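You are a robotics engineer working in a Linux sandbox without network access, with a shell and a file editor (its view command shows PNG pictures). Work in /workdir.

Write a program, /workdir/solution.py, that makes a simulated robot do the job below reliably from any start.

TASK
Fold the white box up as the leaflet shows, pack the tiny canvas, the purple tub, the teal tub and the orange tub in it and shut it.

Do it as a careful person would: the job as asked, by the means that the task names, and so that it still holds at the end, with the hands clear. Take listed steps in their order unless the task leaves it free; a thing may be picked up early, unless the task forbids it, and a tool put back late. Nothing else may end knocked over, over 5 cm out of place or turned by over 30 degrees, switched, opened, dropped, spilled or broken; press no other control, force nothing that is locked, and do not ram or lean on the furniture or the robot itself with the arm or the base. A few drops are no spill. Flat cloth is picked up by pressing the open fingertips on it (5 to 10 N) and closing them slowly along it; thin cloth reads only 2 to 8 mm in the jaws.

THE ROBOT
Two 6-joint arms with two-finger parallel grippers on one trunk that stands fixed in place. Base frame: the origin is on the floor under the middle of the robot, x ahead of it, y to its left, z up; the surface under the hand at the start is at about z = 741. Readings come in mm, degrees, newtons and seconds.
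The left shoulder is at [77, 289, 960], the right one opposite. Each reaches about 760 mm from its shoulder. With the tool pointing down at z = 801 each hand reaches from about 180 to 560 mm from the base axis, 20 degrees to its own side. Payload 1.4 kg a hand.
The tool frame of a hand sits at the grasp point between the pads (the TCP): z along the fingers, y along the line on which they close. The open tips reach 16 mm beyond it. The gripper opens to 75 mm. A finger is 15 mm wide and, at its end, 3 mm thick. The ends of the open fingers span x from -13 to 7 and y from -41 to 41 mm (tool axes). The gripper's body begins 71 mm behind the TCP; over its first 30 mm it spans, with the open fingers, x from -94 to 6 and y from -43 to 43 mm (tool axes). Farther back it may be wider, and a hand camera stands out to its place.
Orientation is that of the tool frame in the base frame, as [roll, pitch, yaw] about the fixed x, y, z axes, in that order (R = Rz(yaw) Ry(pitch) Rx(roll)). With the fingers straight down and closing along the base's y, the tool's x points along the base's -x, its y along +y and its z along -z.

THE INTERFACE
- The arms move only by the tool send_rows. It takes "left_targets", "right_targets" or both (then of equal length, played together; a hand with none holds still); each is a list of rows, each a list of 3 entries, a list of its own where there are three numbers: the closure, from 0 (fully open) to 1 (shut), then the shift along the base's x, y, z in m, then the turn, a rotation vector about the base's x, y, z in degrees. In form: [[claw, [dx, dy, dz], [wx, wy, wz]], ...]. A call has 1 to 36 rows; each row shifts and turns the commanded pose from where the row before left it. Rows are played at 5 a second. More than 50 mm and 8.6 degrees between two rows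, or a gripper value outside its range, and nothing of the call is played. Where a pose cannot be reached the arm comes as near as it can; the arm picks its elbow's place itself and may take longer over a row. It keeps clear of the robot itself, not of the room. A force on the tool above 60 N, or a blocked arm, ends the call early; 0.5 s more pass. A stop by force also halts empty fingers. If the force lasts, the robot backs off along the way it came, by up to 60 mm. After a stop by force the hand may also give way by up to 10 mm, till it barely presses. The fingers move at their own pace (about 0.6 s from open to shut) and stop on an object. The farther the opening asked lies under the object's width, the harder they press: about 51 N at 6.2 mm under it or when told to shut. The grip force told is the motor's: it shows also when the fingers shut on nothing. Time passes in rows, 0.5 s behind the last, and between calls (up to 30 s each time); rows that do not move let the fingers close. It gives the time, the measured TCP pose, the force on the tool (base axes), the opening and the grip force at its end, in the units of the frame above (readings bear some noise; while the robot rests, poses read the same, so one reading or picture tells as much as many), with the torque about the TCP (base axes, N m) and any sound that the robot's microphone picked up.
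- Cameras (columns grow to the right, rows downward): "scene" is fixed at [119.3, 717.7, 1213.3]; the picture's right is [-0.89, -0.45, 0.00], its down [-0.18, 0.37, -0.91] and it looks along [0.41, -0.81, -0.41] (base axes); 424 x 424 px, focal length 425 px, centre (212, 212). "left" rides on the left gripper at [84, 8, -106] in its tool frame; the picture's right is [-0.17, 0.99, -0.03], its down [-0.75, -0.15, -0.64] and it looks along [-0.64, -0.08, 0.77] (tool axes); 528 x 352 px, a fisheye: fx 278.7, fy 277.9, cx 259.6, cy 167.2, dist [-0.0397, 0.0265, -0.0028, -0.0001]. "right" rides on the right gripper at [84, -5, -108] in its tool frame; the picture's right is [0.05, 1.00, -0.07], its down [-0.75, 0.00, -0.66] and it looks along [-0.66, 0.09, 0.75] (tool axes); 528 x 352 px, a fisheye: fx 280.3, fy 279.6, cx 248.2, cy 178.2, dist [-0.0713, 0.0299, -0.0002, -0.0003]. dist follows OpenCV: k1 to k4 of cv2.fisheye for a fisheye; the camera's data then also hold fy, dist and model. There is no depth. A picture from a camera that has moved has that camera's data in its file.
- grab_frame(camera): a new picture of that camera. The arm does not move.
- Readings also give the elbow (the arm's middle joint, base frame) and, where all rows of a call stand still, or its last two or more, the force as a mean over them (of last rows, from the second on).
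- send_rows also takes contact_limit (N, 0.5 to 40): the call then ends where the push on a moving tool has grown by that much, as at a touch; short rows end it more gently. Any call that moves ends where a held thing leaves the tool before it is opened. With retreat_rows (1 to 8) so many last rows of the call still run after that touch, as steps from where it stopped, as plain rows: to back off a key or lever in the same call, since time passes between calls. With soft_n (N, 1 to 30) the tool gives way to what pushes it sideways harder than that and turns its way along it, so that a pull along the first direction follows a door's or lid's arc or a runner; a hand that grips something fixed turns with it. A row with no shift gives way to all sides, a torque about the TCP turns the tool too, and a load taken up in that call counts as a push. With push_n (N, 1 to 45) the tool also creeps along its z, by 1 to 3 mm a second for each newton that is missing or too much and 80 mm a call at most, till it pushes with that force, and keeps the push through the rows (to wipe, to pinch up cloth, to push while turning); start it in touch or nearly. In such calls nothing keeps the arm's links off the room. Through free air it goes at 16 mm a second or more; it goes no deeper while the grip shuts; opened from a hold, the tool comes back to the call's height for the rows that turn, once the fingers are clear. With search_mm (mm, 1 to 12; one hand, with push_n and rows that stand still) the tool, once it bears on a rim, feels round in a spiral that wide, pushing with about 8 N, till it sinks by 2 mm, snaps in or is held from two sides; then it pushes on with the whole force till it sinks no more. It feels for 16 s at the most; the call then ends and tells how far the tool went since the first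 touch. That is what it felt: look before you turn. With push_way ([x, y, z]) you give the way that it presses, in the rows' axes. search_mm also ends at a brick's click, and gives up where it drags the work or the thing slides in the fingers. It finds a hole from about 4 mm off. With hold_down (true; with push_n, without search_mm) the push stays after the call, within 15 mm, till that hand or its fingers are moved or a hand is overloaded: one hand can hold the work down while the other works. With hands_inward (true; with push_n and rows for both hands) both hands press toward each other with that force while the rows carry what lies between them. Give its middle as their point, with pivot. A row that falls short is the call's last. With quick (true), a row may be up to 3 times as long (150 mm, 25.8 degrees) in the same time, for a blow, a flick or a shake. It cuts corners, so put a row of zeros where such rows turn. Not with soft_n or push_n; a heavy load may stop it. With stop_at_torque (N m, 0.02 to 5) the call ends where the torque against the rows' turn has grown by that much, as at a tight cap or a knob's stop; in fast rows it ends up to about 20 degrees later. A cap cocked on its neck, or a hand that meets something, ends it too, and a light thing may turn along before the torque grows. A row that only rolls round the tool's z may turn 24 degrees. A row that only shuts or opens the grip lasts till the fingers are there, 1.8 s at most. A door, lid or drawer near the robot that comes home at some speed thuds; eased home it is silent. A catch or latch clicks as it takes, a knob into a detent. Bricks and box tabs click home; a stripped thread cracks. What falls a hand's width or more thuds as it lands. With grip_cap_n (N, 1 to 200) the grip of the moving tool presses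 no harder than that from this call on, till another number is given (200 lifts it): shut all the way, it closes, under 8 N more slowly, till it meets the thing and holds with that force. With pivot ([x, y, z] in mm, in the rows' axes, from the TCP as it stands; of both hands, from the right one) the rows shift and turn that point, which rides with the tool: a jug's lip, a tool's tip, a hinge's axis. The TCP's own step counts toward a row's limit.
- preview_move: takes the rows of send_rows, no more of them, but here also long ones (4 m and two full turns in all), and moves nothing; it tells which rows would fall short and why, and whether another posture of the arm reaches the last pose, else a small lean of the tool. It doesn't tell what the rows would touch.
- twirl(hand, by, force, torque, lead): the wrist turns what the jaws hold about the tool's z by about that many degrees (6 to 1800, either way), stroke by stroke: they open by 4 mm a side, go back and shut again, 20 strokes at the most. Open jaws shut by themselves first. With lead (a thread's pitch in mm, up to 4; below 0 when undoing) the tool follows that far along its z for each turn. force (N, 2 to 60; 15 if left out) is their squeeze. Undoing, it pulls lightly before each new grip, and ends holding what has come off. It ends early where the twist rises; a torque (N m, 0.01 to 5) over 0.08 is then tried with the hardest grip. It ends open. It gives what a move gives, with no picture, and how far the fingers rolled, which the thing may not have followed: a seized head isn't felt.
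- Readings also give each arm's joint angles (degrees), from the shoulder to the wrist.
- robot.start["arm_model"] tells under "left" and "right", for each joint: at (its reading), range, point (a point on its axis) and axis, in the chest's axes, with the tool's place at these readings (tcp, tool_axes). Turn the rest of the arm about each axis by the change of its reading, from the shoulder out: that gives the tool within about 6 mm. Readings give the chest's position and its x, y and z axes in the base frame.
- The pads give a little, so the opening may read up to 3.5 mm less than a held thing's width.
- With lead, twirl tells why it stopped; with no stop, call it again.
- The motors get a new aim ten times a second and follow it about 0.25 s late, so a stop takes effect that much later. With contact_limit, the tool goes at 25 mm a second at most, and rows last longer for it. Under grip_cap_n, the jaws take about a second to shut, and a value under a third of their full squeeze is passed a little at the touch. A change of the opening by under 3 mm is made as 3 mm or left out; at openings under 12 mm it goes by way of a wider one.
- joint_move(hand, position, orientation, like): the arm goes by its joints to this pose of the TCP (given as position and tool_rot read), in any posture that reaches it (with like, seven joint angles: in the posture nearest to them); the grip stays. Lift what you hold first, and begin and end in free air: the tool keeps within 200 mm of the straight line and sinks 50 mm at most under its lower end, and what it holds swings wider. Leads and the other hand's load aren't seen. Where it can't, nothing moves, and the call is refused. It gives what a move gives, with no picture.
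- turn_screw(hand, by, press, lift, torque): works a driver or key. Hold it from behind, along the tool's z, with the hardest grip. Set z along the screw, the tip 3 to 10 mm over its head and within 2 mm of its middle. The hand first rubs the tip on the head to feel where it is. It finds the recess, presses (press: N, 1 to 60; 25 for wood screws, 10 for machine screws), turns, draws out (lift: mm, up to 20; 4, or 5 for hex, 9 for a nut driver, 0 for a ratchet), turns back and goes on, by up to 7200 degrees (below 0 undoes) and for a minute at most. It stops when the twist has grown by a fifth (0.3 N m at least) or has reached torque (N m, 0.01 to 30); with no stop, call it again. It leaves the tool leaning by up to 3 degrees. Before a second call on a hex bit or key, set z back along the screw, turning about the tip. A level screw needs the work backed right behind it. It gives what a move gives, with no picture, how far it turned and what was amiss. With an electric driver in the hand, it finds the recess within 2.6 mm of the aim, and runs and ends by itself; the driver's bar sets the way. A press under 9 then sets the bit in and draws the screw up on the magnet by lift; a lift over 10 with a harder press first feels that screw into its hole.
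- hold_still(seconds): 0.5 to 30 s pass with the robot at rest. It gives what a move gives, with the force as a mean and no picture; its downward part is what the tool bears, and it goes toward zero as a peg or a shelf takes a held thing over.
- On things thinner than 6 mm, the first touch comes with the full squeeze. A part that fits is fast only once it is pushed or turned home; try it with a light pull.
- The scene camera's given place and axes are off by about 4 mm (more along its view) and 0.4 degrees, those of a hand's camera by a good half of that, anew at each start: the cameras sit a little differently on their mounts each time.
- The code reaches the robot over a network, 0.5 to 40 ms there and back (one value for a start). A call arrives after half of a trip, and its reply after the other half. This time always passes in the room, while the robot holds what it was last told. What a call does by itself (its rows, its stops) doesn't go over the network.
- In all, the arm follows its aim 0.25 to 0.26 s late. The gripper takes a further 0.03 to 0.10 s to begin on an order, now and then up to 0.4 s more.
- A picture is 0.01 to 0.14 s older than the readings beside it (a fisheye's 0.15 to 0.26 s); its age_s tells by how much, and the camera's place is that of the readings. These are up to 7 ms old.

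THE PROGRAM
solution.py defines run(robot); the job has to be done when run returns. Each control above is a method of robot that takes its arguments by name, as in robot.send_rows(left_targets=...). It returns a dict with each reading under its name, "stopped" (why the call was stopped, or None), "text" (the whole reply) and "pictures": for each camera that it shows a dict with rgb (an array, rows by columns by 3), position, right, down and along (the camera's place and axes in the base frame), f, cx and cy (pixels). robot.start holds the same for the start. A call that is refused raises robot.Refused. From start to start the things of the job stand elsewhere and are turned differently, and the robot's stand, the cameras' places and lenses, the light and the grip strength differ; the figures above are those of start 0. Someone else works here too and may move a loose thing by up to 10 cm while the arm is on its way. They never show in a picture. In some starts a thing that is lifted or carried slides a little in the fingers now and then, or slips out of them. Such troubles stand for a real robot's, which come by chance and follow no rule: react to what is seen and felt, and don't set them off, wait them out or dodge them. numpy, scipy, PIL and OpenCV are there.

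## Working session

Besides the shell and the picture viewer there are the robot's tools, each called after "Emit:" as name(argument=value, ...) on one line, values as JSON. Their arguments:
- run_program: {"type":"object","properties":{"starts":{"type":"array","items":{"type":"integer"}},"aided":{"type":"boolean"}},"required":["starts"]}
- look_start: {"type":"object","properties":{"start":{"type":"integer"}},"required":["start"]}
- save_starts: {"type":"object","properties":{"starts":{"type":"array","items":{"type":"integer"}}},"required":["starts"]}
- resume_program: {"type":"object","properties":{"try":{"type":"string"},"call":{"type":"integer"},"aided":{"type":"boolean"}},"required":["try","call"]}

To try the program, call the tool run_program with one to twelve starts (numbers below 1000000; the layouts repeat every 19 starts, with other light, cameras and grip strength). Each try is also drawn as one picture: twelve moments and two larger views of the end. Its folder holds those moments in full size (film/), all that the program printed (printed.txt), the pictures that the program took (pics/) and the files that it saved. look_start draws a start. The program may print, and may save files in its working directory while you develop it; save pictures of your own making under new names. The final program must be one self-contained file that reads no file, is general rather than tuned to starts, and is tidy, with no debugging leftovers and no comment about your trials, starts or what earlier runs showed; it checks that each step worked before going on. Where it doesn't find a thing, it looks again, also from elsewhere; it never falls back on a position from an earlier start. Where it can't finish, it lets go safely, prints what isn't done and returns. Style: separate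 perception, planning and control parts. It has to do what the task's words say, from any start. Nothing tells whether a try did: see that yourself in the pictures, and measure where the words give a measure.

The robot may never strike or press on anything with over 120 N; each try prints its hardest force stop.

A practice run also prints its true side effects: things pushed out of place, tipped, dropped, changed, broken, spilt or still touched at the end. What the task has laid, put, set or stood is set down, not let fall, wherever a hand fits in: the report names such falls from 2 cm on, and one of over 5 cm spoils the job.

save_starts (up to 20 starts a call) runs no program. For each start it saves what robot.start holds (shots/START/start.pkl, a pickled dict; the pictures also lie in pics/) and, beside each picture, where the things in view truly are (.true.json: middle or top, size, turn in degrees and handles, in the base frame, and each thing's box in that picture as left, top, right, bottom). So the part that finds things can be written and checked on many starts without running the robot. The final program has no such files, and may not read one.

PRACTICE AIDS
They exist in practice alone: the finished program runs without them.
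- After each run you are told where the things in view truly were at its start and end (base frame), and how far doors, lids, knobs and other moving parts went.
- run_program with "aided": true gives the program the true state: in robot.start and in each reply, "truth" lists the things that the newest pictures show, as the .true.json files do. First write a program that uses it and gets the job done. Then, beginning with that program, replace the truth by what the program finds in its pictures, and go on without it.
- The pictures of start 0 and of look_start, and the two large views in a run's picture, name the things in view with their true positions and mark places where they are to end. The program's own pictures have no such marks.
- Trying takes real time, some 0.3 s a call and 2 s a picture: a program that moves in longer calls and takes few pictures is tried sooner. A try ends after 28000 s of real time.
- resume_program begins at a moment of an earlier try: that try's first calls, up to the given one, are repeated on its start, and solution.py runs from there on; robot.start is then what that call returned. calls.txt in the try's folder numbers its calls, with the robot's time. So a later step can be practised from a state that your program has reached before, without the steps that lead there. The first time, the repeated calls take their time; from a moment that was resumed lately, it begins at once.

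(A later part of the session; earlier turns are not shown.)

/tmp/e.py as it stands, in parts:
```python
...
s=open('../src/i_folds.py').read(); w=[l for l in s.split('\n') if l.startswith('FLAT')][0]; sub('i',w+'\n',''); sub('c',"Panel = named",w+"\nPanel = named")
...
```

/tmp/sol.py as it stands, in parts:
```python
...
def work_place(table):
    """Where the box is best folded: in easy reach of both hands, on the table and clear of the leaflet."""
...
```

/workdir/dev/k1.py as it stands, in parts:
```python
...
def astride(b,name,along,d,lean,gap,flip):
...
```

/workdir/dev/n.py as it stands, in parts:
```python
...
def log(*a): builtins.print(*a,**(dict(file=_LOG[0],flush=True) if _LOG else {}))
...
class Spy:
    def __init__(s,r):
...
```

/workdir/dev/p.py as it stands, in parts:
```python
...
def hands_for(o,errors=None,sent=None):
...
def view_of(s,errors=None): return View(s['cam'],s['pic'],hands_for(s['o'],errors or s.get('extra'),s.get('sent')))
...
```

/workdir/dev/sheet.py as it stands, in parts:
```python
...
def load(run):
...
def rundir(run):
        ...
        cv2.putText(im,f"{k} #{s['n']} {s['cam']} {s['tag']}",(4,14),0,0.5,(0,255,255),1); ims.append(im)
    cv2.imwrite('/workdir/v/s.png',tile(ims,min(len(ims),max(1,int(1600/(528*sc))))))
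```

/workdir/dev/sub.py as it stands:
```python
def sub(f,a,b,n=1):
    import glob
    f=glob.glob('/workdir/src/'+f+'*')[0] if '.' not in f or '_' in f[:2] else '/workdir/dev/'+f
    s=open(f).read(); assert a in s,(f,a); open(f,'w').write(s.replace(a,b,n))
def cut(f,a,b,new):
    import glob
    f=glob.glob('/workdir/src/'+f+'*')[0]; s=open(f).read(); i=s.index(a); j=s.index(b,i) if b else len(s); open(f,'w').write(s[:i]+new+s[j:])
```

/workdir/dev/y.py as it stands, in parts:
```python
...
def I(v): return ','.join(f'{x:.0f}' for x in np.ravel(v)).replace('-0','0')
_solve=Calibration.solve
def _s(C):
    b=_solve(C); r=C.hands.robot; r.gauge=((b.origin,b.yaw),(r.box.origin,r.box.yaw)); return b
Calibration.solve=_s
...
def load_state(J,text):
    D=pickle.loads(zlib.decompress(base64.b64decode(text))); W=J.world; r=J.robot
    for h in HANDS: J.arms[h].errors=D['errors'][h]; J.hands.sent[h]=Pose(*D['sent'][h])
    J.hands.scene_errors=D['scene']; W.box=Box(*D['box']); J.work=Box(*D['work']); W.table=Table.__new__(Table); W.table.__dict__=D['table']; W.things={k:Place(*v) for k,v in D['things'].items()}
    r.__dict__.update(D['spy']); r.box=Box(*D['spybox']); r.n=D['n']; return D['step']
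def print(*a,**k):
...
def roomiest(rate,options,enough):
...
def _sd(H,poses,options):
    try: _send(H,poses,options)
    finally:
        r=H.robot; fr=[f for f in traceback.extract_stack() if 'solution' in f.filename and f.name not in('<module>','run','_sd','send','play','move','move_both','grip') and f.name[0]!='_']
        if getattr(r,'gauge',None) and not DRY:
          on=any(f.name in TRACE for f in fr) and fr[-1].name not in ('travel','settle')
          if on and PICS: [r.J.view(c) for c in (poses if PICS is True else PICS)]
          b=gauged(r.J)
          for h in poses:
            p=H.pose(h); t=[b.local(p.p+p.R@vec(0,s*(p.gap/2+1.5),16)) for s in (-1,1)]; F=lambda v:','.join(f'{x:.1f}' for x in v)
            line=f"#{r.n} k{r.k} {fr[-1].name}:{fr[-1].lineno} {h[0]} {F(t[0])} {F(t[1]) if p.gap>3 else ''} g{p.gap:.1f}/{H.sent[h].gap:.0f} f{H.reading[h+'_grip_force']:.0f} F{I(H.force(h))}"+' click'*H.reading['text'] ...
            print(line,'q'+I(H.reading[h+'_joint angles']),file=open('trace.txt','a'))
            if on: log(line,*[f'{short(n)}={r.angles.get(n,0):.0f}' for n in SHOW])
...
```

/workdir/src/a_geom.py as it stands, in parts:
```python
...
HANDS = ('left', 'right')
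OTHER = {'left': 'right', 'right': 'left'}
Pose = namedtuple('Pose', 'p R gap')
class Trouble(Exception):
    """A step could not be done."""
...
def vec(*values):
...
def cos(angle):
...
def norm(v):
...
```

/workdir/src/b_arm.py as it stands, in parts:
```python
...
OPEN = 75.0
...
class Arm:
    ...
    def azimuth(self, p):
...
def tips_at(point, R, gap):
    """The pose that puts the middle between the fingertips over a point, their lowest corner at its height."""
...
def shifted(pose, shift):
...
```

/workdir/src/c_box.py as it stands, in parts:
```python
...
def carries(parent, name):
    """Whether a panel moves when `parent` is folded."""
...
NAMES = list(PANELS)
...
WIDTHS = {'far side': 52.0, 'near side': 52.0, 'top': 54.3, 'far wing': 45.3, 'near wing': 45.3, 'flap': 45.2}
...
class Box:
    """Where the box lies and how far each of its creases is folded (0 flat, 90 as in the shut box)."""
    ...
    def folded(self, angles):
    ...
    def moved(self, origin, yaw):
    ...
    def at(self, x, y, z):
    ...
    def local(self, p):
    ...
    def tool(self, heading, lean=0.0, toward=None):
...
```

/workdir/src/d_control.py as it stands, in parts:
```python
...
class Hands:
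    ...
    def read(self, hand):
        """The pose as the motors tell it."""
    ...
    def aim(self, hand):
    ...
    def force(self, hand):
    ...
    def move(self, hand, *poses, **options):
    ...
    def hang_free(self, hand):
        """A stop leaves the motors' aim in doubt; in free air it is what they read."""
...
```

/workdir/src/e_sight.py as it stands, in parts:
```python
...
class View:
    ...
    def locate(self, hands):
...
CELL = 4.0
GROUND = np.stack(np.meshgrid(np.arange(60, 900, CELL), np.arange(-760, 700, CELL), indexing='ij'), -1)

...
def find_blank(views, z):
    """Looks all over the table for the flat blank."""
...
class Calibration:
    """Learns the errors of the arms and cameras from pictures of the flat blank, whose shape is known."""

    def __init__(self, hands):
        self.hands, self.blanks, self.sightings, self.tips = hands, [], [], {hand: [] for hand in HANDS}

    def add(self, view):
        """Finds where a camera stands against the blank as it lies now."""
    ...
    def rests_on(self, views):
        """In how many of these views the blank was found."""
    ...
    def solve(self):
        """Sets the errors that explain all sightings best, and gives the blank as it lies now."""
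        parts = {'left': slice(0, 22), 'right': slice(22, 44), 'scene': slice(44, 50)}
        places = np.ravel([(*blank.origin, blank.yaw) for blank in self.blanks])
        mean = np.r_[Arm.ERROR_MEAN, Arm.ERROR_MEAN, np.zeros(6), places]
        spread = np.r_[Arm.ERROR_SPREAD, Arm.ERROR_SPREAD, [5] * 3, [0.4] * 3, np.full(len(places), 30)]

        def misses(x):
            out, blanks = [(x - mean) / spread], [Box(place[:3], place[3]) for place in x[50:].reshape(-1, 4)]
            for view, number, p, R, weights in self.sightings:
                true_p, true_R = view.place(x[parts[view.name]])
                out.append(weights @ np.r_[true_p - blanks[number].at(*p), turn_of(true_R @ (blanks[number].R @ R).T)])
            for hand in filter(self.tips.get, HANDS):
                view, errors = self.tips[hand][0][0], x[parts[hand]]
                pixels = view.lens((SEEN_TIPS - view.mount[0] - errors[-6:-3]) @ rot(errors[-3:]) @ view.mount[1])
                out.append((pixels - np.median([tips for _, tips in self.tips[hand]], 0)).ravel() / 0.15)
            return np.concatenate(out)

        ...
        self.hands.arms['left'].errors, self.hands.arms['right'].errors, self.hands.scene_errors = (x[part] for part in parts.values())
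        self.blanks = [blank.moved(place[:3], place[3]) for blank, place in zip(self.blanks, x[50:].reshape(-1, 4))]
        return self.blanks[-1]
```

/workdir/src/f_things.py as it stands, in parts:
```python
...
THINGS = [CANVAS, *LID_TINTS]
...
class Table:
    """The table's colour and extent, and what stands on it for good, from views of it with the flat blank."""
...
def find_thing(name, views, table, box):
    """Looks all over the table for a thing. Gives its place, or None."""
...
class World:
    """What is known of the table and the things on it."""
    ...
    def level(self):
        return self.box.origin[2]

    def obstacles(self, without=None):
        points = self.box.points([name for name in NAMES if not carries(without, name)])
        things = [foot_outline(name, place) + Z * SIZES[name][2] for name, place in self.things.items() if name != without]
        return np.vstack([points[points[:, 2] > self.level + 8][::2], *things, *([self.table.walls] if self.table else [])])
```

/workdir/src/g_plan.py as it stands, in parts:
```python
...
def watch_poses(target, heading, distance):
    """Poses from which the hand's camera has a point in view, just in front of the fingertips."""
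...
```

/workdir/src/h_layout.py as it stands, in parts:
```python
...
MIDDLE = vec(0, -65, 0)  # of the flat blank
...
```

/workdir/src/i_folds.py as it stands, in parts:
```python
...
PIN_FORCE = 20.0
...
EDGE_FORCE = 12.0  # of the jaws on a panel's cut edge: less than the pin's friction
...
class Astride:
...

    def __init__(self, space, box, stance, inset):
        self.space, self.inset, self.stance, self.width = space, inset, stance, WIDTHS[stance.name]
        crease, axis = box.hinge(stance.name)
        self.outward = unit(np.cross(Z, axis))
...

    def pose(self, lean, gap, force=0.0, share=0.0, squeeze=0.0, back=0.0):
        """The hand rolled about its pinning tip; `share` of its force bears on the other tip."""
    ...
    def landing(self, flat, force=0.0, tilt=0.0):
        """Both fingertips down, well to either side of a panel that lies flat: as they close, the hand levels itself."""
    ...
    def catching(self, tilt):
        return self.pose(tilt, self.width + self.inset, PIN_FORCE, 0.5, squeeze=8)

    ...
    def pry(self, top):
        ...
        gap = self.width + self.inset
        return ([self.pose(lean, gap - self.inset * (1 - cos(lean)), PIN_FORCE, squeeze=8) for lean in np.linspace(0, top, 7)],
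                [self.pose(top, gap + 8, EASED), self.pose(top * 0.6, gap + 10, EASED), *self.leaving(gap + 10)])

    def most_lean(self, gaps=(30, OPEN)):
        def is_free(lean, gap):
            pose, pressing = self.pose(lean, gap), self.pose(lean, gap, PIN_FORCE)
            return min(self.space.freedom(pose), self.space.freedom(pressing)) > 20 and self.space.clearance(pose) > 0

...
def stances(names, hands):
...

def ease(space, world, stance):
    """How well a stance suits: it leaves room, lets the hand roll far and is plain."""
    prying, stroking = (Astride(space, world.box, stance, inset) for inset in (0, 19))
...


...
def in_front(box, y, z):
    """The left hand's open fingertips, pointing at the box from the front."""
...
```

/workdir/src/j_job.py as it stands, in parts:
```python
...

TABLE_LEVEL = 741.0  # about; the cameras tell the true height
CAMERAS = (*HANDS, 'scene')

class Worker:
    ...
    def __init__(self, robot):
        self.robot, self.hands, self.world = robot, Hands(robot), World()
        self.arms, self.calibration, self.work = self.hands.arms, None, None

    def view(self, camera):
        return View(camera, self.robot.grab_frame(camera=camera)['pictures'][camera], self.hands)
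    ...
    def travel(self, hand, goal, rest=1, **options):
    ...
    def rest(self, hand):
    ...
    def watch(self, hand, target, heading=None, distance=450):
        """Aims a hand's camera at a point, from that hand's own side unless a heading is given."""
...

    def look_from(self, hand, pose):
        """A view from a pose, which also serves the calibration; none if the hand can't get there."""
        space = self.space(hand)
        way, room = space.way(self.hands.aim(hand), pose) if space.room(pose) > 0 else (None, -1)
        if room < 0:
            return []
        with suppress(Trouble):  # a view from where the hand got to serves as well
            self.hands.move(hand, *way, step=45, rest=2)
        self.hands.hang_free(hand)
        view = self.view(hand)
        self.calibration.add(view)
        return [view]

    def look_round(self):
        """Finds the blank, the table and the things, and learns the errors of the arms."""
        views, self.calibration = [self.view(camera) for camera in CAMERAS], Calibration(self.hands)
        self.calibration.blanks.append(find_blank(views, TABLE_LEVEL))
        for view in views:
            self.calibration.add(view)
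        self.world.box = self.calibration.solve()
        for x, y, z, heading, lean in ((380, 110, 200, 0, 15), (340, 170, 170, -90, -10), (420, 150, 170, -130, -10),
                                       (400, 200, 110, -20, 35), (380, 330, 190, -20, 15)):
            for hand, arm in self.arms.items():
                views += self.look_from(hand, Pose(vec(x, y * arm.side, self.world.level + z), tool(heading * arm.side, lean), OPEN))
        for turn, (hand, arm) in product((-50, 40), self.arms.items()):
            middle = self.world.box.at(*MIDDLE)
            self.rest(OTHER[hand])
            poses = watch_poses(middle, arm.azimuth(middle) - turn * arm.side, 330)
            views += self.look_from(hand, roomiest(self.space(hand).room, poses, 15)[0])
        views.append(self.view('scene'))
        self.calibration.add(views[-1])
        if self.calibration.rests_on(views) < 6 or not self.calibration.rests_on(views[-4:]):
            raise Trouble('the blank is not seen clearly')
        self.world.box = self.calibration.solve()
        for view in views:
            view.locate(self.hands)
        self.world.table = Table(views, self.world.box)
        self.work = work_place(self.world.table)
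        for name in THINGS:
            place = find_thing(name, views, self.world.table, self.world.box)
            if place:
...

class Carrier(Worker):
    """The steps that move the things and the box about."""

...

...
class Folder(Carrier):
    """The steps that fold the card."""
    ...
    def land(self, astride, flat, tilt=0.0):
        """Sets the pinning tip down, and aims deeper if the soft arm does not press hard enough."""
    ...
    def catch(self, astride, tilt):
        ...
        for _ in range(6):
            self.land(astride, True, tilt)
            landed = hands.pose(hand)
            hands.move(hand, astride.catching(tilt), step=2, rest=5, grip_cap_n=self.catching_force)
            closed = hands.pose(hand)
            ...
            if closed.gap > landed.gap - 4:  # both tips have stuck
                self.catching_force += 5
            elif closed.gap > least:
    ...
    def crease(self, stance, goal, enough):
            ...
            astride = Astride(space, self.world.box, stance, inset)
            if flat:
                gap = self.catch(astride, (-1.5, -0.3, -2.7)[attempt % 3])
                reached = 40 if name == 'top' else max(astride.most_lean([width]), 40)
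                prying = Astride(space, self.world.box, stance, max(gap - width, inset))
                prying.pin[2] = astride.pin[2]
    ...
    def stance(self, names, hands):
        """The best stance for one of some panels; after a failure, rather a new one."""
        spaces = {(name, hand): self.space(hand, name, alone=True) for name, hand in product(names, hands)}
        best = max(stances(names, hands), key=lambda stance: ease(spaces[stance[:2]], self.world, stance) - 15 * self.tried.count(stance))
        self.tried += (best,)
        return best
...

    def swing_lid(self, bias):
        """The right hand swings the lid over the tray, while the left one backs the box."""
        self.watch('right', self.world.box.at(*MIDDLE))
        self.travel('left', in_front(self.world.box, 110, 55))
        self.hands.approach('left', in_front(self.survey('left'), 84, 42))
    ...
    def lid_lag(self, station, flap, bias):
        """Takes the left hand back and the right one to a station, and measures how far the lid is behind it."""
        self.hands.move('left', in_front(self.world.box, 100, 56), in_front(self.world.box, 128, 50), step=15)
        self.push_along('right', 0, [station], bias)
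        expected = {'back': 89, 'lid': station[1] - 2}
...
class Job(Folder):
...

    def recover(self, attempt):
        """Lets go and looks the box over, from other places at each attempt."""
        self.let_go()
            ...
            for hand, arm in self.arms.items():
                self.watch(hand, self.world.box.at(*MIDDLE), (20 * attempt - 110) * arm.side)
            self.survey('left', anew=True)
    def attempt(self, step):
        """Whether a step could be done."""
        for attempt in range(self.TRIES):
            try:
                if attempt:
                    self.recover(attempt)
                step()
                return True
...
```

```bash
cd /workdir/dev; python3 - <<'E'
from sub import *
cut('j_','    def look_from(self','class Carrier','''    def look_from(self, hand, pose):
        """A list with the view from a pose; empty if the hand can't get there."""
        space = self.space(hand)
        way, room = space.way(self.hands.aim(hand), pose) if space.room(pose) > 0 else (None, -1)
        if room < 0:
            return []
        with suppress(Trouble):  # a view from where the hand got to serves as well
            self.hands.move(hand, *way, step=45, rest=2)
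        self.hands.hang_free(hand)
        return [self.view(hand)]

    def look_round(self):
        """Finds the blank, the table and the things, and learns the errors of the arms."""
        views, self.world = [self.view(camera) for camera in CAMERAS], World()
        for x, y, z, heading, lean in ((380, 110, 200, 0, 15), (340, 170, 170, -90, -10), (420, 150, 170, -130, -10),
                                       (400, 200, 110, -20, 35), (380, 330, 190, -20, 15)):
            for hand, arm in self.arms.items():
                place = vec(x, (y + 30 * self.failures) * arm.side, TABLE_LEVEL + z)
                views += self.look_from(hand, Pose(place, tool(heading * arm.side, lean), OPEN))
        self.calibration = Calibration(self.hands, find_blank(views, TABLE_LEVEL))
        self.world.box = self.calibration.learn(views)
        if self.calibration.rests_on(views) < 3:
            raise Trouble('the blank is nowhere to be seen')
        for turn, (hand, arm) in product((-50, 40), self.arms.items()):
            middle = self.world.box.at(*MIDDLE)
            self.rest(OTHER[hand])
            poses = watch_poses(middle, arm.azimuth(middle) - turn * arm.side, 330)
            views += self.look_from(hand, roomiest(self.space(hand).room, poses, 15)[0])
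        views.append(self.view('scene'))
        self.world.box = self.calibration.learn(views)
        if self.calibration.rests_on(views) < 6 or not self.calibration.rests_on(views[-4:]):
            raise Trouble('the blank is not seen clearly')
        self.world.table = Table(views, self.world.box)
        self.work = work_place(self.world.table)
        for name in THINGS:
            place = find_thing(name, views, self.world.table, self.world.box)
            if place:
                self.world.things[name] = place

    def calibrate(self):
        """Refines the arms' errors in the postures that the folding takes."""
        box, views = self.world.box, []
        for hand, arm in self.arms.items():
            self.rest(OTHER[hand])
            for x, y, z, heading, lean, toward in ((0, 150, 70, 0, 35, -90), (40, 120, 85, -90, 35, 0), (-50, 140, 85, -90, 28, 180),
                                                   (0, 130, 50, -90, 0, 0), (-10, 70, 75, 0, 20, 90), (0, 30, 70, 60, 0, 0)):
                place = box.at(x, MIDDLE[1] + y * arm.side, z)
                views += self.look_from(hand, Pose(place, box.tool(heading * arm.side, lean, toward * arm.side), OPEN))
        self.calibration.blanks.append(box)
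        self.world.box = self.calibration.learn(views)


''')
sub('j_','''TABLE_LEVEL = 741.0  # about; the cameras tell the true height
''','')
sub('j_','''        self.arms, self.calibration, self.work = self.hands.arms, None, None
''','''        self.arms, self.calibration, self.work = self.hands.arms, None, None
        self.failures = 0  # of the step in hand
''')
sub('j_','''    def recover(self, attempt):
        """Lets go and looks the box over, from other places at each attempt."""''','''    def recover(self):
        """Lets go and looks the box over, from other places after each failure."""''')
sub('j_','(20 * attempt - 110)','(20 * self.failures - 110)')
sub('j_','''        for attempt in range(self.TRIES):
            try:
                if attempt:
                    self.recover(attempt)
''','''        for failures in range(self.TRIES):
            self.failures = failures
            try:
                if failures:
                    self.recover()
''')
sub('f_','''        return self.box.origin[2]

    def obstacles(self, without=None):
        points = self.box.points([name for name in NAMES if not carries(without, name)])
''','''        return self.box.origin[2] if self.box else TABLE_LEVEL

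    def obstacles(self, without=None):
        points = self.box.points([name for name in NAMES if not carries(without, name)]) if self.box else np.zeros((0, 3))
''')
sub('e_','''    def __init__(self, hands):
        self.hands, self.blanks, self.sightings, self.tips = hands, [], [], {hand: [] for hand in HANDS}
''','''    def __init__(self, hands, blank):
        self.hands, self.blanks, self.sightings, self.tips = hands, [blank], [], {hand: [] for hand in HANDS}

    def learn(self, views):
        """Takes views in and gives the blank as it lies now. Those that miss it are tried again with what the others taught."""
        for _ in range(2):
            for view in views:
                if not self.rests_on([view]):
                    self.add(view)
            self.solve()
            for view in views:
                view.locate(self.hands)
        return self.blanks[-1]
''')
sub('e_','''"""Sets the errors that explain all sightings best, and gives the blank as it lies now."""''','''"""Sets the errors, and the places of the blank, that explain all sightings best."""''')
sub('e_','''zip(self.blanks, x[50:].reshape(-1, 4))]
        return self.blanks[-1]''','''zip(self.blanks, x[50:].reshape(-1, 4))]''')
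sub('e_','GROUND = np.stack','TABLE_LEVEL = 741.0  # about; the cameras tell the true height\nGROUND = np.stack')
sub('n.py','b=_solve(C); r=','_solve(C); b=C.blanks[-1]; r=')
E
grep -n "Calibration\|find_blank\|calibration" dry*.py dr stub.py | cut -c1-200
cat > fb.py <<'E'
exec(open('/workdir/dev/p.py').read())
for st in sys.argv[1:]:
    f=open(rundir(st)+'/shots.bin','rb'); A=[pickle.load(f) for _ in range(20)]; S=[s for s in A if 'look_round' in s['tag']][:18]
    V=[view_of(s,{'scene':np.zeros(6)}) for s in S]; tb=Box(*S[-1]['box'][:2]); t=time.time(); H=hands_for(S[0]['o'])
    C=Calibration(H,find_blank(V[:13],741.)); b=C.learn(V[:13]); n=C.rests_on(V); b2=C.learn(V)
    old=A[-1]['gauge'][0][0]-A[-1]['gauge'][1][0]
    print(st,n,C.rests_on(V),*(','.join(f'{x:.0f}' for x in d) for d in (b.origin-tb.origin,b2.origin-tb.origin,old)),f'{time.time()-t:.0f}s',end=' | ',flush=True)
E
(python3 fb.py 79:45 79:40 79:41 79:42 79:43 79:49 79:50 68:26 65:7 > /tmp/a.txt 2>&1 & python3 fb.py 72:20 72:27 72:32 72:33 72:35 72:37 68:21 68:24 >/tmp/b.txt 2>&1; wait); cat /tmp/a.txt /tmp/b.txt
```

```text
dry3.py:22:    g['find_blank']=lambda *a:tb; Calibration.add=lambda s,v:True; Calibration.solve=lambda s:s.blanks[-1]
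stub.py:3:    J.calibration=Calibration(J.hands); J.world.box=tb; r=J.robot; r.gauge=((tb.origin,tb.yaw),)*2; r.box=tb; r.note=lambda o:0
79:45 6 6 26,-0,-8 26,-0,-8 499,45,-1 19s | 79:40 12 17 -12,-3,3 -11,-3,2 -11,-3,2 28s | 79:41 13 18 8,-0,-0 7,0,0 7,0,0 27s | 79:42 12 17 6,-5,-2 5,-5,-1 5,-6,-1 27s | 79:43 13 18 -5,-4,1 -6,-4,2 -6,-4,1 24s | 79:49 13 18 -1,0,-1 -1,-0,-1 -1,-0,-1 22s | 79:50 12 17 2,-2,-2 1,-2,-1 2,-1,-1 21s | 68:26 10 14 9,-3,-2 8,-3,-3 -1,9,-1 25s | 65:7 8 11 8,-0,-3 8,-2,-2 8,-3,-3 13s | 72:20 13 18 6,1,-4 6,1,-3 7,0,-2 22s | 72:27 13 18 -9,2,1 -10,2,-1 -10,2,-1 24s | 72:32 11 16 6,6,3 4,7,2 4,7,2 27s | 72:33 11 16 1,1,1 1,1,-1 1,1,-2 26s | 72:35 12 17 -3,3,-1 -4,3,0 -4,3,0 23s | 72:37 13 18 7,-4,-2 6,-2,-2 6,-2,-2 21s | 68:21 10 15 -9,-3,0 -9,-4,0 -9,-4,1 26s | 68:24 13 18 -6,-2,5 -6,-3,4 33,-135,8 25s | Traceback (most recent call last):
  File "<stdin>", line 104, in <module>
  File "/workdir/dev/sub.py", line 4, in sub
    s=open(f).read(); assert a in s,(f,a); open(f,'w').write(s.replace(a,b,n))
                             ^^^^^^
AssertionError: ('/workdir/dev/n.py', 'b=_solve(C); r=')
```

```bash
cd /workdir/dev; python3 - <<'E'
from sub import *
sub('y.py','b=_solve(C); r=','_solve(C); b=C.blanks[-1]; r=')
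sub('stub.py','Calibration(J.hands)','Calibration(J.hands,tb)')
# torque in the trace, pictures on high force
sub('y.py',"""print(line,'q'+I(H.reading[h+'_joint angles']),""","""print(line,'q'+I(H.reading[h+'_joint angles'])+'/T'+I(np.array(H.reading[h+'_torque'])*10),""")
sub('y.py',"""          if on and PICS:""","""          if max(norm(H.force(h)) for h in HANDS)>44 and r.__dict__.setdefault('hard',0)<3: r.hard+=1; log('  !! HARD',f'#{r.n} k{r.k}',*[I(H.force(h)) for h in HANDS]); [r.J.view(c) for c in CAMERAS]
          if on and PICS:""")
# resumed runs: calibration
sub('y.py',"r.n=D['n']; return D['step']","r.n=D['n']; J.calibration=Calibration(J.hands,W.box); return D['step']")

# pin force follows the pads' grip
sub('i_','''    def __init__(self, space, box, stance, inset):
        self.space, self.inset, self.stance, self.width = space, inset, stance, WIDTHS[stance.name]
''','''    def __init__(self, space, box, stance, inset, force=PIN_FORCE):
        self.space, self.inset, self.stance, self.width, self.force = space, inset, stance, WIDTHS[stance.name], force
''')
sub('i_','return self.pose(tilt, self.width + self.inset, PIN_FORCE, 0.5, squeeze=8)','return self.pose(tilt, self.width + self.inset, self.force, 0.5, squeeze=8)')
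sub('i_','(1 - cos(lean)), PIN_FORCE, squeeze=8)','(1 - cos(lean)), self.force, squeeze=8)')
sub('i_','self.pose(lean, gap), self.pose(lean, gap, PIN_FORCE)','self.pose(lean, gap), self.pose(lean, gap, self.force)')
E
grep -n "PIN_FORCE\|EDGE_FORCE" ../src/*.py | cut -c1-170; sed -n '/^def follow_box/,/^TABLE_LEVEL/p' ../src/e_sight.py
```

```text
../src/i_folds.py:5:PIN_FORCE = 20.0
../src/i_folds.py:7:EDGE_FORCE = 12.0  # of the jaws on a panel's cut edge: less than the pin's friction
../src/i_folds.py:17:    def __init__(self, space, box, stance, inset, force=PIN_FORCE):
../src/i_folds.py:73:            over.append(self.pose(lean, gap, PIN_FORCE, squeeze=np.clip((60 + lean - angle) / 4, 0, 5)))
../src/i_folds.py:92:    poses = [shifted(prying.landing(True, 0, -4), Z * 10), prying.pose(40, 60), prying.pose(40, 60, PIN_FORCE), *prying.leaving(62),
../src/j_job.py:294:    catching_force = 2 * EDGE_FORCE  # adapted to how well the pads grip
../src/j_job.py:305:        hands.move(hand, touching, astride.landing(flat, PIN_FORCE, tilt), step=5, rest=1)
../src/j_job.py:306:        missing = PIN_FORCE - hands.force(hand)[2]
../src/j_job.py:309:            hands.move(hand, astride.landing(flat, PIN_FORCE, tilt), rest=1)
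../src/j_job.py:328:                self.catching_force = max(self.catching_force - 7, EDGE_FORCE - 2)
../src/j_job.py:359:            hands.move(hand, over[0], *over, turn=2.5, rest=10 if reached > 150 else 1, grip_cap_n=EDGE_FORCE)
def follow_box(views, box, expected):
    """Finds the box after some panels have been moved toward the expected angles, whether they followed or not."""
    ends = {name: sorted((angle, box.angles[name])) + vec(-12, 18) for name, angle in expected.items()}
    return track(views, box.folded(expected), {name: np.clip(ends[name], *TRAVEL[name]) for name in expected})


def search_box(views, box):
    """Finds a box that may have slid and turned, and whose panels may all have moved."""
    shifts = product(range(-90, 91, 45), range(-90, 91, 45), (-11, 0, 11))
    box, _ = max((slide(views, box.moved(box.origin + vec(x, y, 0), box.yaw + yaw)) for x, y, yaw in shifts), key=lambda pair: pair[1])
    return track(views, box, {name: TRAVEL[name] for name in box.free()})


CELL = 4.0
TABLE_LEVEL = 741.0  # about; the cameras tell the true height
```

```bash
cd /workdir/dev; python3 - <<'E'
from sub import *
sub('i_','''EDGE_FORCE = 12.0  # of the jaws on a panel's cut edge: less than the pin's friction
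''','''# The forces of the pin, and of the jaws as they catch and hold a panel's cut edge, for ever more slippery card.
Forces = namedtuple('Forces', 'pin catch hold')
FORCES = [Forces(PIN_FORCE, 24, 12), Forces(27, 17, 11), Forces(33, 13, 10)]
''')
sub('i_','def ease(space, world, stance):','def ease(space, world, stance, force):')
sub('i_','prying.pose(40, 60, PIN_FORCE)','prying.pose(40, 60, force)')
sub('j_','''    catching_force = 2 * EDGE_FORCE  # adapted to how well the pads grip
''','''    forces = FORCES[0]

    def adapt_forces(self, steps):
        self.forces = FORCES[np.clip(FORCES.index(self.forces) + steps, 0, len(FORCES) - 1)]
''')
sub('j_','astride.landing(flat, PIN_FORCE, tilt)','astride.landing(flat, astride.force, tilt)',2)
sub('j_','missing = PIN_FORCE -','missing = astride.force -')
sub('j_','''            self.land(astride, True, tilt)
''','''            astride.force = self.forces.pin
            self.land(astride, True, tilt)
''')
sub('j_','grip_cap_n=self.catching_force','grip_cap_n=self.forces.catch')
sub('j_','self.catching_force += 5','self.adapt_forces(-1)')
sub('j_','self.catching_force = max(self.catching_force - 7, EDGE_FORCE - 2)','self.adapt_forces(1)')
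sub('j_','grip_cap_n=EDGE_FORCE','grip_cap_n=self.forces.hold')
sub('j_','stance, max(gap - width, inset))','stance, max(gap - width, inset), astride.force)')
sub('j_','''            if flat:
                gap =''','''            if flat:
                self.adapt_forces(attempt % 2)
                gap =''')
sub('j_','''        best = max(stances(names, hands), key=lambda stance: ease(spaces[stance[:2]], self.world, stance) - 15 * self.tried.count(stance))''',
'''        best = max(stances(names, hands),
                   key=lambda stance: ease(spaces[stance[:2]], self.world, stance, self.forces.pin) - 15 * self.tried.count(stance))''')
sub('j_','''        self.hands.move('left', in_front(self.world.box, 100, 56), in_front(self.world.box, 128, 50), step=15)
''','''        clear_of_rim = shifted(self.hands.aim('left'), self.world.box.R @ vec(0, 6, 12))
        self.hands.move('left', clear_of_rim, in_front(self.world.box, 110, 74), in_front(self.world.box, 128, 56), step=12)
''')
sub('j_','''    def swing_lid(self, bias):
        """The right hand swings the lid over the tray, while the left one backs the box."""
        self.watch('right', self.world.box.at(*MIDDLE))
''','''    def shove_back(self):
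        """Pushes the box back by its front wall, if it has slid that way."""
        box = self.world.box
        if (slid := self.work.local(box.origin)[1]) > 40:
            outside, pushing = (tips_at(box.at(0, y, 25), box.tool(-90, 15), OPEN) for y in (100, 86 - slid))
            self.travel('left', shifted(outside, Z * 50))
            self.hands.move('left', outside, pushing, shifted(pushing, box.R @ vec(0, 40, 40)), step=12)
            self.world.box = box.moved(box.at(0, -slid, 0), box.yaw)

    def swing_lid(self, bias):
        """The right hand swings the lid over the tray, while the left one backs the box."""
        self.watch('right', self.work.at(*MIDDLE))
        self.shove_back()
''')
E
./dr 2>&1 | tail -30 | cut -c1-200
```

```text
0 | calls | 85 | work 380,65,741 box 419,14,741 | draw l fs 380,65 lean 20,20,20 room33 | ERR #85 k0 AttributeError("'NoneType' object has no attribute 'locate'") attempt:2124 calibrate:1573 learn:876
1 | calls | 81 | work 370,65,750 box 263,86,750 | draw l fs 370,65 lean 6,0,0 room35 | ERR #81 k0 AttributeError("'NoneType' object has no attribute 'locate'") attempt:2124 calibrate:1573 learn:876
2 | calls | 59 | work 375,65,749 box 409,265,749 | draw l fs 375,65 lean 0,0,0 room23 | ERR #59 k0 AttributeError("'NoneType' object has no attribute 'locate'") attempt:2124 calibrate:1573 learn:876
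4 | calls | 83 | work 385,65,741 box 393,187,741 | draw l ns 385,65 lean 11,0,16 room35 | ERR #83 k0 AttributeError("'NoneType' object has no attribute 'locate'") attempt:2124 calibrate:1573 learn:876
5 | calls | 71 | work 390,65,733 box 395,99,733 | draw l fs 390,65 lean 0,0,0 room83 | ERR #71 k0 AttributeError("'NoneType' object has no attribute 'locate'") attempt:2124 calibrate:1573 learn:876
7 | calls | 77 | work 380,65,742 box 257,-149,742 | draw r fs 380,65 lean 24,20,20 room21 | ERR #77 k0 AttributeError("'NoneType' object has no attribute 'locate'") attempt:2124 calibrate:1573 learn:8
9 | calls | 85 | work 390,65,745 box 419,12,745 | draw r fs 390,65 lean 20,20,20 room47 | ERR #85 k0 AttributeError("'NoneType' object has no attribute 'locate'") attempt:2124 calibrate:1573 learn:876
10 | calls | 83 | work 385,65,733 box 406,57,733 | draw l fs 385,65 lean 0,0,0 room52 | ERR #83 k0 AttributeError("'NoneType' object has no attribute 'locate'") attempt:2124 calibrate:1573 learn:876
13 | calls | 84 | work 380,65,737 box 336,-132,737 | draw r fs 380,65 lean 20,20,20 room24 | ERR #84 k0 AttributeError("'NoneType' object has no attribute 'locate'") attempt:2124 calibrate:1573 learn:
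15 | calls | 97 | work 390,65,743 box 472,23,743 | draw l ns 390,65 lean 25,0,32 room13 | ERR #97 k0 AttributeError("'NoneType' object has no attribute 'locate'") attempt:2124 calibrate:1573 learn:876
16 | calls | 83 | work 370,65,743 box 272,103,743 | draw l fs 370,65 lean 7,0,0 room41 | ERR #83 k0 AttributeError("'NoneType' object has no attribute 'locate'") attempt:2124 calibrate:1573 learn:876
17 | calls | 72 | work 380,65,737 box 394,122,737 | draw l fs 380,65 lean 0,0,0 room19 | ERR #72 k0 AttributeError("'NoneType' object has no attribute 'locate'") attempt:2124 calibrate:1573 learn:876
```

```bash
cd /workdir/dev; cat dr; sed -i 's/Calibration.add=lambda s,v:True;/Calibration.learn=lambda s,v:s.blanks[-1];/' dry3.py; cat stub.py | cut -c1-220; ./dr 2>&1 | sed -E 's/\| (work|draw)[^|]*//g' | cut -c1-160
```

```text
#!/bin/bash
export OMP_NUM_THREADS=1; ./mk y.py; python3 dry3.py "[0,1,2,4,5,7]" > /tmp/a.txt 2>&1 & python3 dry3.py "[9,10,13,15,16,17]" > /tmp/b.txt 2>&1; wait; cat /tmp/a.txt /tmp/b.txt | sed 's/ off 0,0,-\?[0-9] e0,0//g' | sed -E 's/\| (purp|teal|tiny|oran|\*|@)[^|]*//g' | cut -c1-330
g['DRY']=True
def _lr(J):
    J.calibration=Calibration(J.hands,tb); J.world.box=tb; r=J.robot; r.gauge=((tb.origin,tb.yaw),)*2; r.box=tb; r.note=lambda o:0
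    t=Table.__new__(Table); t.__dict__=pickle.load(open(f'/tmp/tb{a}.pkl','rb')); t.level=tb.origin[2]; J.world.table=t; J.work=work_place(t); J.world.things={n:true_place(J,n)._replace(p=vec(*T[n]['centre'][:2],t.level)
_lr.__name__='look_round'; Worker.look_round=_lr
Worker.view=lambda J,c:None
def _sv2(J,hand,expected=None,*a,**k):
    b=J.world.box.folded(expected or {}); fr=sys._getframe(1)
    if 0 and fr.f_code.co_name=='draw_box' and J.hands.pose(hand).p[2]<b.origin[2]+25: b=part_way(b,J.work,fr.f_locals['part'])
    if fr.f_code.co_name=='crease' and fr.f_locals.get('reached',0)>160 and expected: b=b.folded({n:90 for n in expected})
    J.world.box=b; return b
Worker.survey=_sv2
def _loc(J,n,hand): J.robot.items[n]={**J.robot.items[n],"centre":list(J.world.things[n].p)}; return J.world.things[n]
Carrier.spot=_loc; Carrier.holds=lambda J,h:True
Hands.clicks=property(lambda s:2,lambda s,v:0)
if not hasattr(Worker,'_lf'):
    Worker._lf=Worker.look_from
    def _lf(J,h,p):
        v=J._lf(h,p)
        if not v: log('  skip',h,I(p.p))
        return v
    Worker.look_from=_lf
0 | calls | 361 | END #361 t0 real 21
1 | calls | 357 | END #357 t0 real 26
2 | calls | 337 | END #337 t0 real 21
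4 | calls | 360 | END #360 t0 real 21
5 | calls | 348 | END #348 t0 real 19
7 | calls | 360 | END #360 t0 real 25
9 | calls | 360 | END #360 t0 real 19
10 | calls | 360 | END #360 t0 real 21
13 | calls | 365 | END #365 t0 real 26
15 | calls | 372 | END #372 t0 real 21
16 | calls | 364 | END #364 t0 real 24
17 | calls | 353 | END #353 t0 real 18
```

```bash
cd /workdir/dev; cat > /tmp/x.py <<'E'
Folder.forces=FORCES[2]
_sh=Folder.shut
def _sh2(J):
    b=J.world.box; J.world.box=b.moved(b.origin+vec(0,105,0),b.yaw).folded({'back':50,'lid':47}) if not J.failures else b; _sh(J)
_sh2.__name__='shut'; Folder.shut=_sh2
def _ca(J,A,tilt):
    A.force=J.forces.pin; J.land(A,True,tilt); J.hands.move(A.stance.hand,A.catching(tilt)); return A.width+A.inset+3
Folder.catch=_ca
E
sed 's#./mk y.py#./mk y.py /tmp/x.py#' dr > /tmp/dr2; bash /tmp/dr2 2>&1 | sed -E 's/\| (work|draw)[^|]*//g' | cut -c1-260
```

```text
0 | calls | 362 | END #362 t0 real 30
1 | calls | 363 | END #363 t0 real 26
2 | calls | 338 | END #338 t0 real 18
4 | calls | 362 | END #362 t0 real 21
5 | calls | 350 | END #350 t0 real 26
7 | calls | 361 | END #361 t0 real 31
9 | calls | 362 | END #362 t0 real 24
10 | calls | 362 | END #362 t0 real 20
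13 | calls | 366 | END #366 t0 real 21
15 | calls | 374 | END #374 t0 real 20
16 | calls | 366 | END #366 t0 real 31
17 | calls | 354 | END #354 t0 real 24
```

```bash
cd /workdir/runs; cat 078_start42/printed.txt | cut -c1-200; ls 078_start42/pics/*.png | sed 's/.*\///; s/.png//; s/_\(.\).*/\1/' | tr '\n' ' ' | cut -c150-1200; echo; sed -n '/^fold_first/,/^fold_back/p' 079_start42/log.txt | tr '\n' '|' | sed 's/  */ /g' | cut -c1-1200
```

```text
fold sides: the near side does not stay upright
fold sides: the box has slid away under the hand
fold sides: there is no free way for the left hand
fold sides: there is no free way for the left hand
Not done: fold sides, fold back ears, fold front ears, fold front, fold lid flaps, raise back, pack, shut
 136r 137s 144l 145r 146s 159l 160r 161s 164l 167l 169l 171l 173l 176l 179r 181r 184r 186r 188r 190r 194l 195r 196s 203l 204r 205s 213l 214r 215s 226l 227r 228s 232l 233r 234s 241l 242r 243s 246l 247r 248s 265l 266r 267s 284l 285r 286s 303l 304r 305s 308l 309r 310s 332l 333r 334s 342l 343r 344s 355l 356r 357s 368l 369r 370s 381l 382r 383s 392l 393r 394s 397l 398r 399s 407l 408r 409s 417l 418r 419s 427l 428r 429s 437l 438r 439s 447l 448r 449s 457l 458r 459s 

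fold_first_side #110 t193| * fs l -45 0 56| s29 398,181/34 e1,1 | s32 399,181/34 e1,0 fs=27 |draw_box #124 t218| draw l fs 385,65 lean 5,0,0 room47| s35 395,59/3 e-6,2 fs=44 |calibrate #138 t242|fold_sides #164 t295| * ns l 0 24 44| s50 394,59/3 e-1,-3 | s53 390,59/3 e2,-2 ns=18 | s56 390,59/3 e0,-3 ns=38 | s59 395,59/2 e0,-1 ns=79 | * fs l -45 12 56| s62 395,59/2 e-1,-1 | s65 394,59/2 e3,0 fs=78 ffe=-8(+7) fbe=-8(+6) | s68 394,59/2 e0,-2 fbe=-8(+7) | @145| @147| @150| @151| s71 394,59/2 e-2,-1 fs=90 ffe=-16 fbe=-16 | @148| @150| @152| s74 394,59/2 e0,0 ns=89 nfe=-12 nbe=-12 |fold_back_ears #249 t430|
```

```bash
cd /workdir/dev; cat > ps.py <<'E'
import sys,glob,cv2,numpy as np
from sheet import rundir
d=rundir(sys.argv[1]); ims=[]; k=float(sys.argv[3]) if len(sys.argv)>3 else .7; n=int(sys.argv[4]) if len(sys.argv)>4 else 4
for i in eval(sys.argv[2]):
    f=glob.glob(f'{d}/pics/{i:03d}_*.png')[0]; im=cv2.imread(f); im=im[36:388] if 'scene' in f else im[::-1,::-1]
    im=cv2.resize(np.pad(im,((0,0),(0,528-im.shape[1]),(0,0))),None,fx=k,fy=k,interpolation=cv2.INTER_AREA); cv2.putText(im,f.split('/')[-1][:-4],(3,14),0,.5,(0,255,255)); ims.append(im)
ims+=[ims[0]*0]*(-len(ims)%n); cv2.imwrite('/workdir/v/s.png',np.vstack([np.hstack(ims[i:i+n]) for i in range(0,len(ims),n)]))
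E
python3 ps.py 78:42 "[227,247,266,285,226,246,265,284]" 0.65
```

```text
(no output)
```

View /workdir/v/s.png

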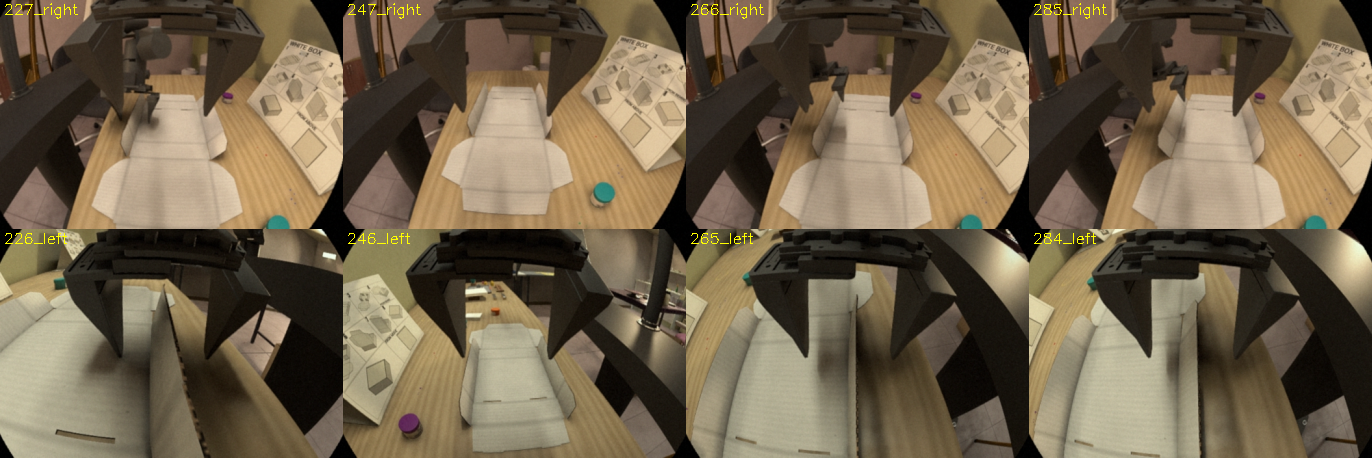

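```bash
cd /workdir/dev; python3 ps.py 78:42 "[309,333,343,356,308,332,342,355,310,334,344,357]" 0.65
```

```text
(no output)
```

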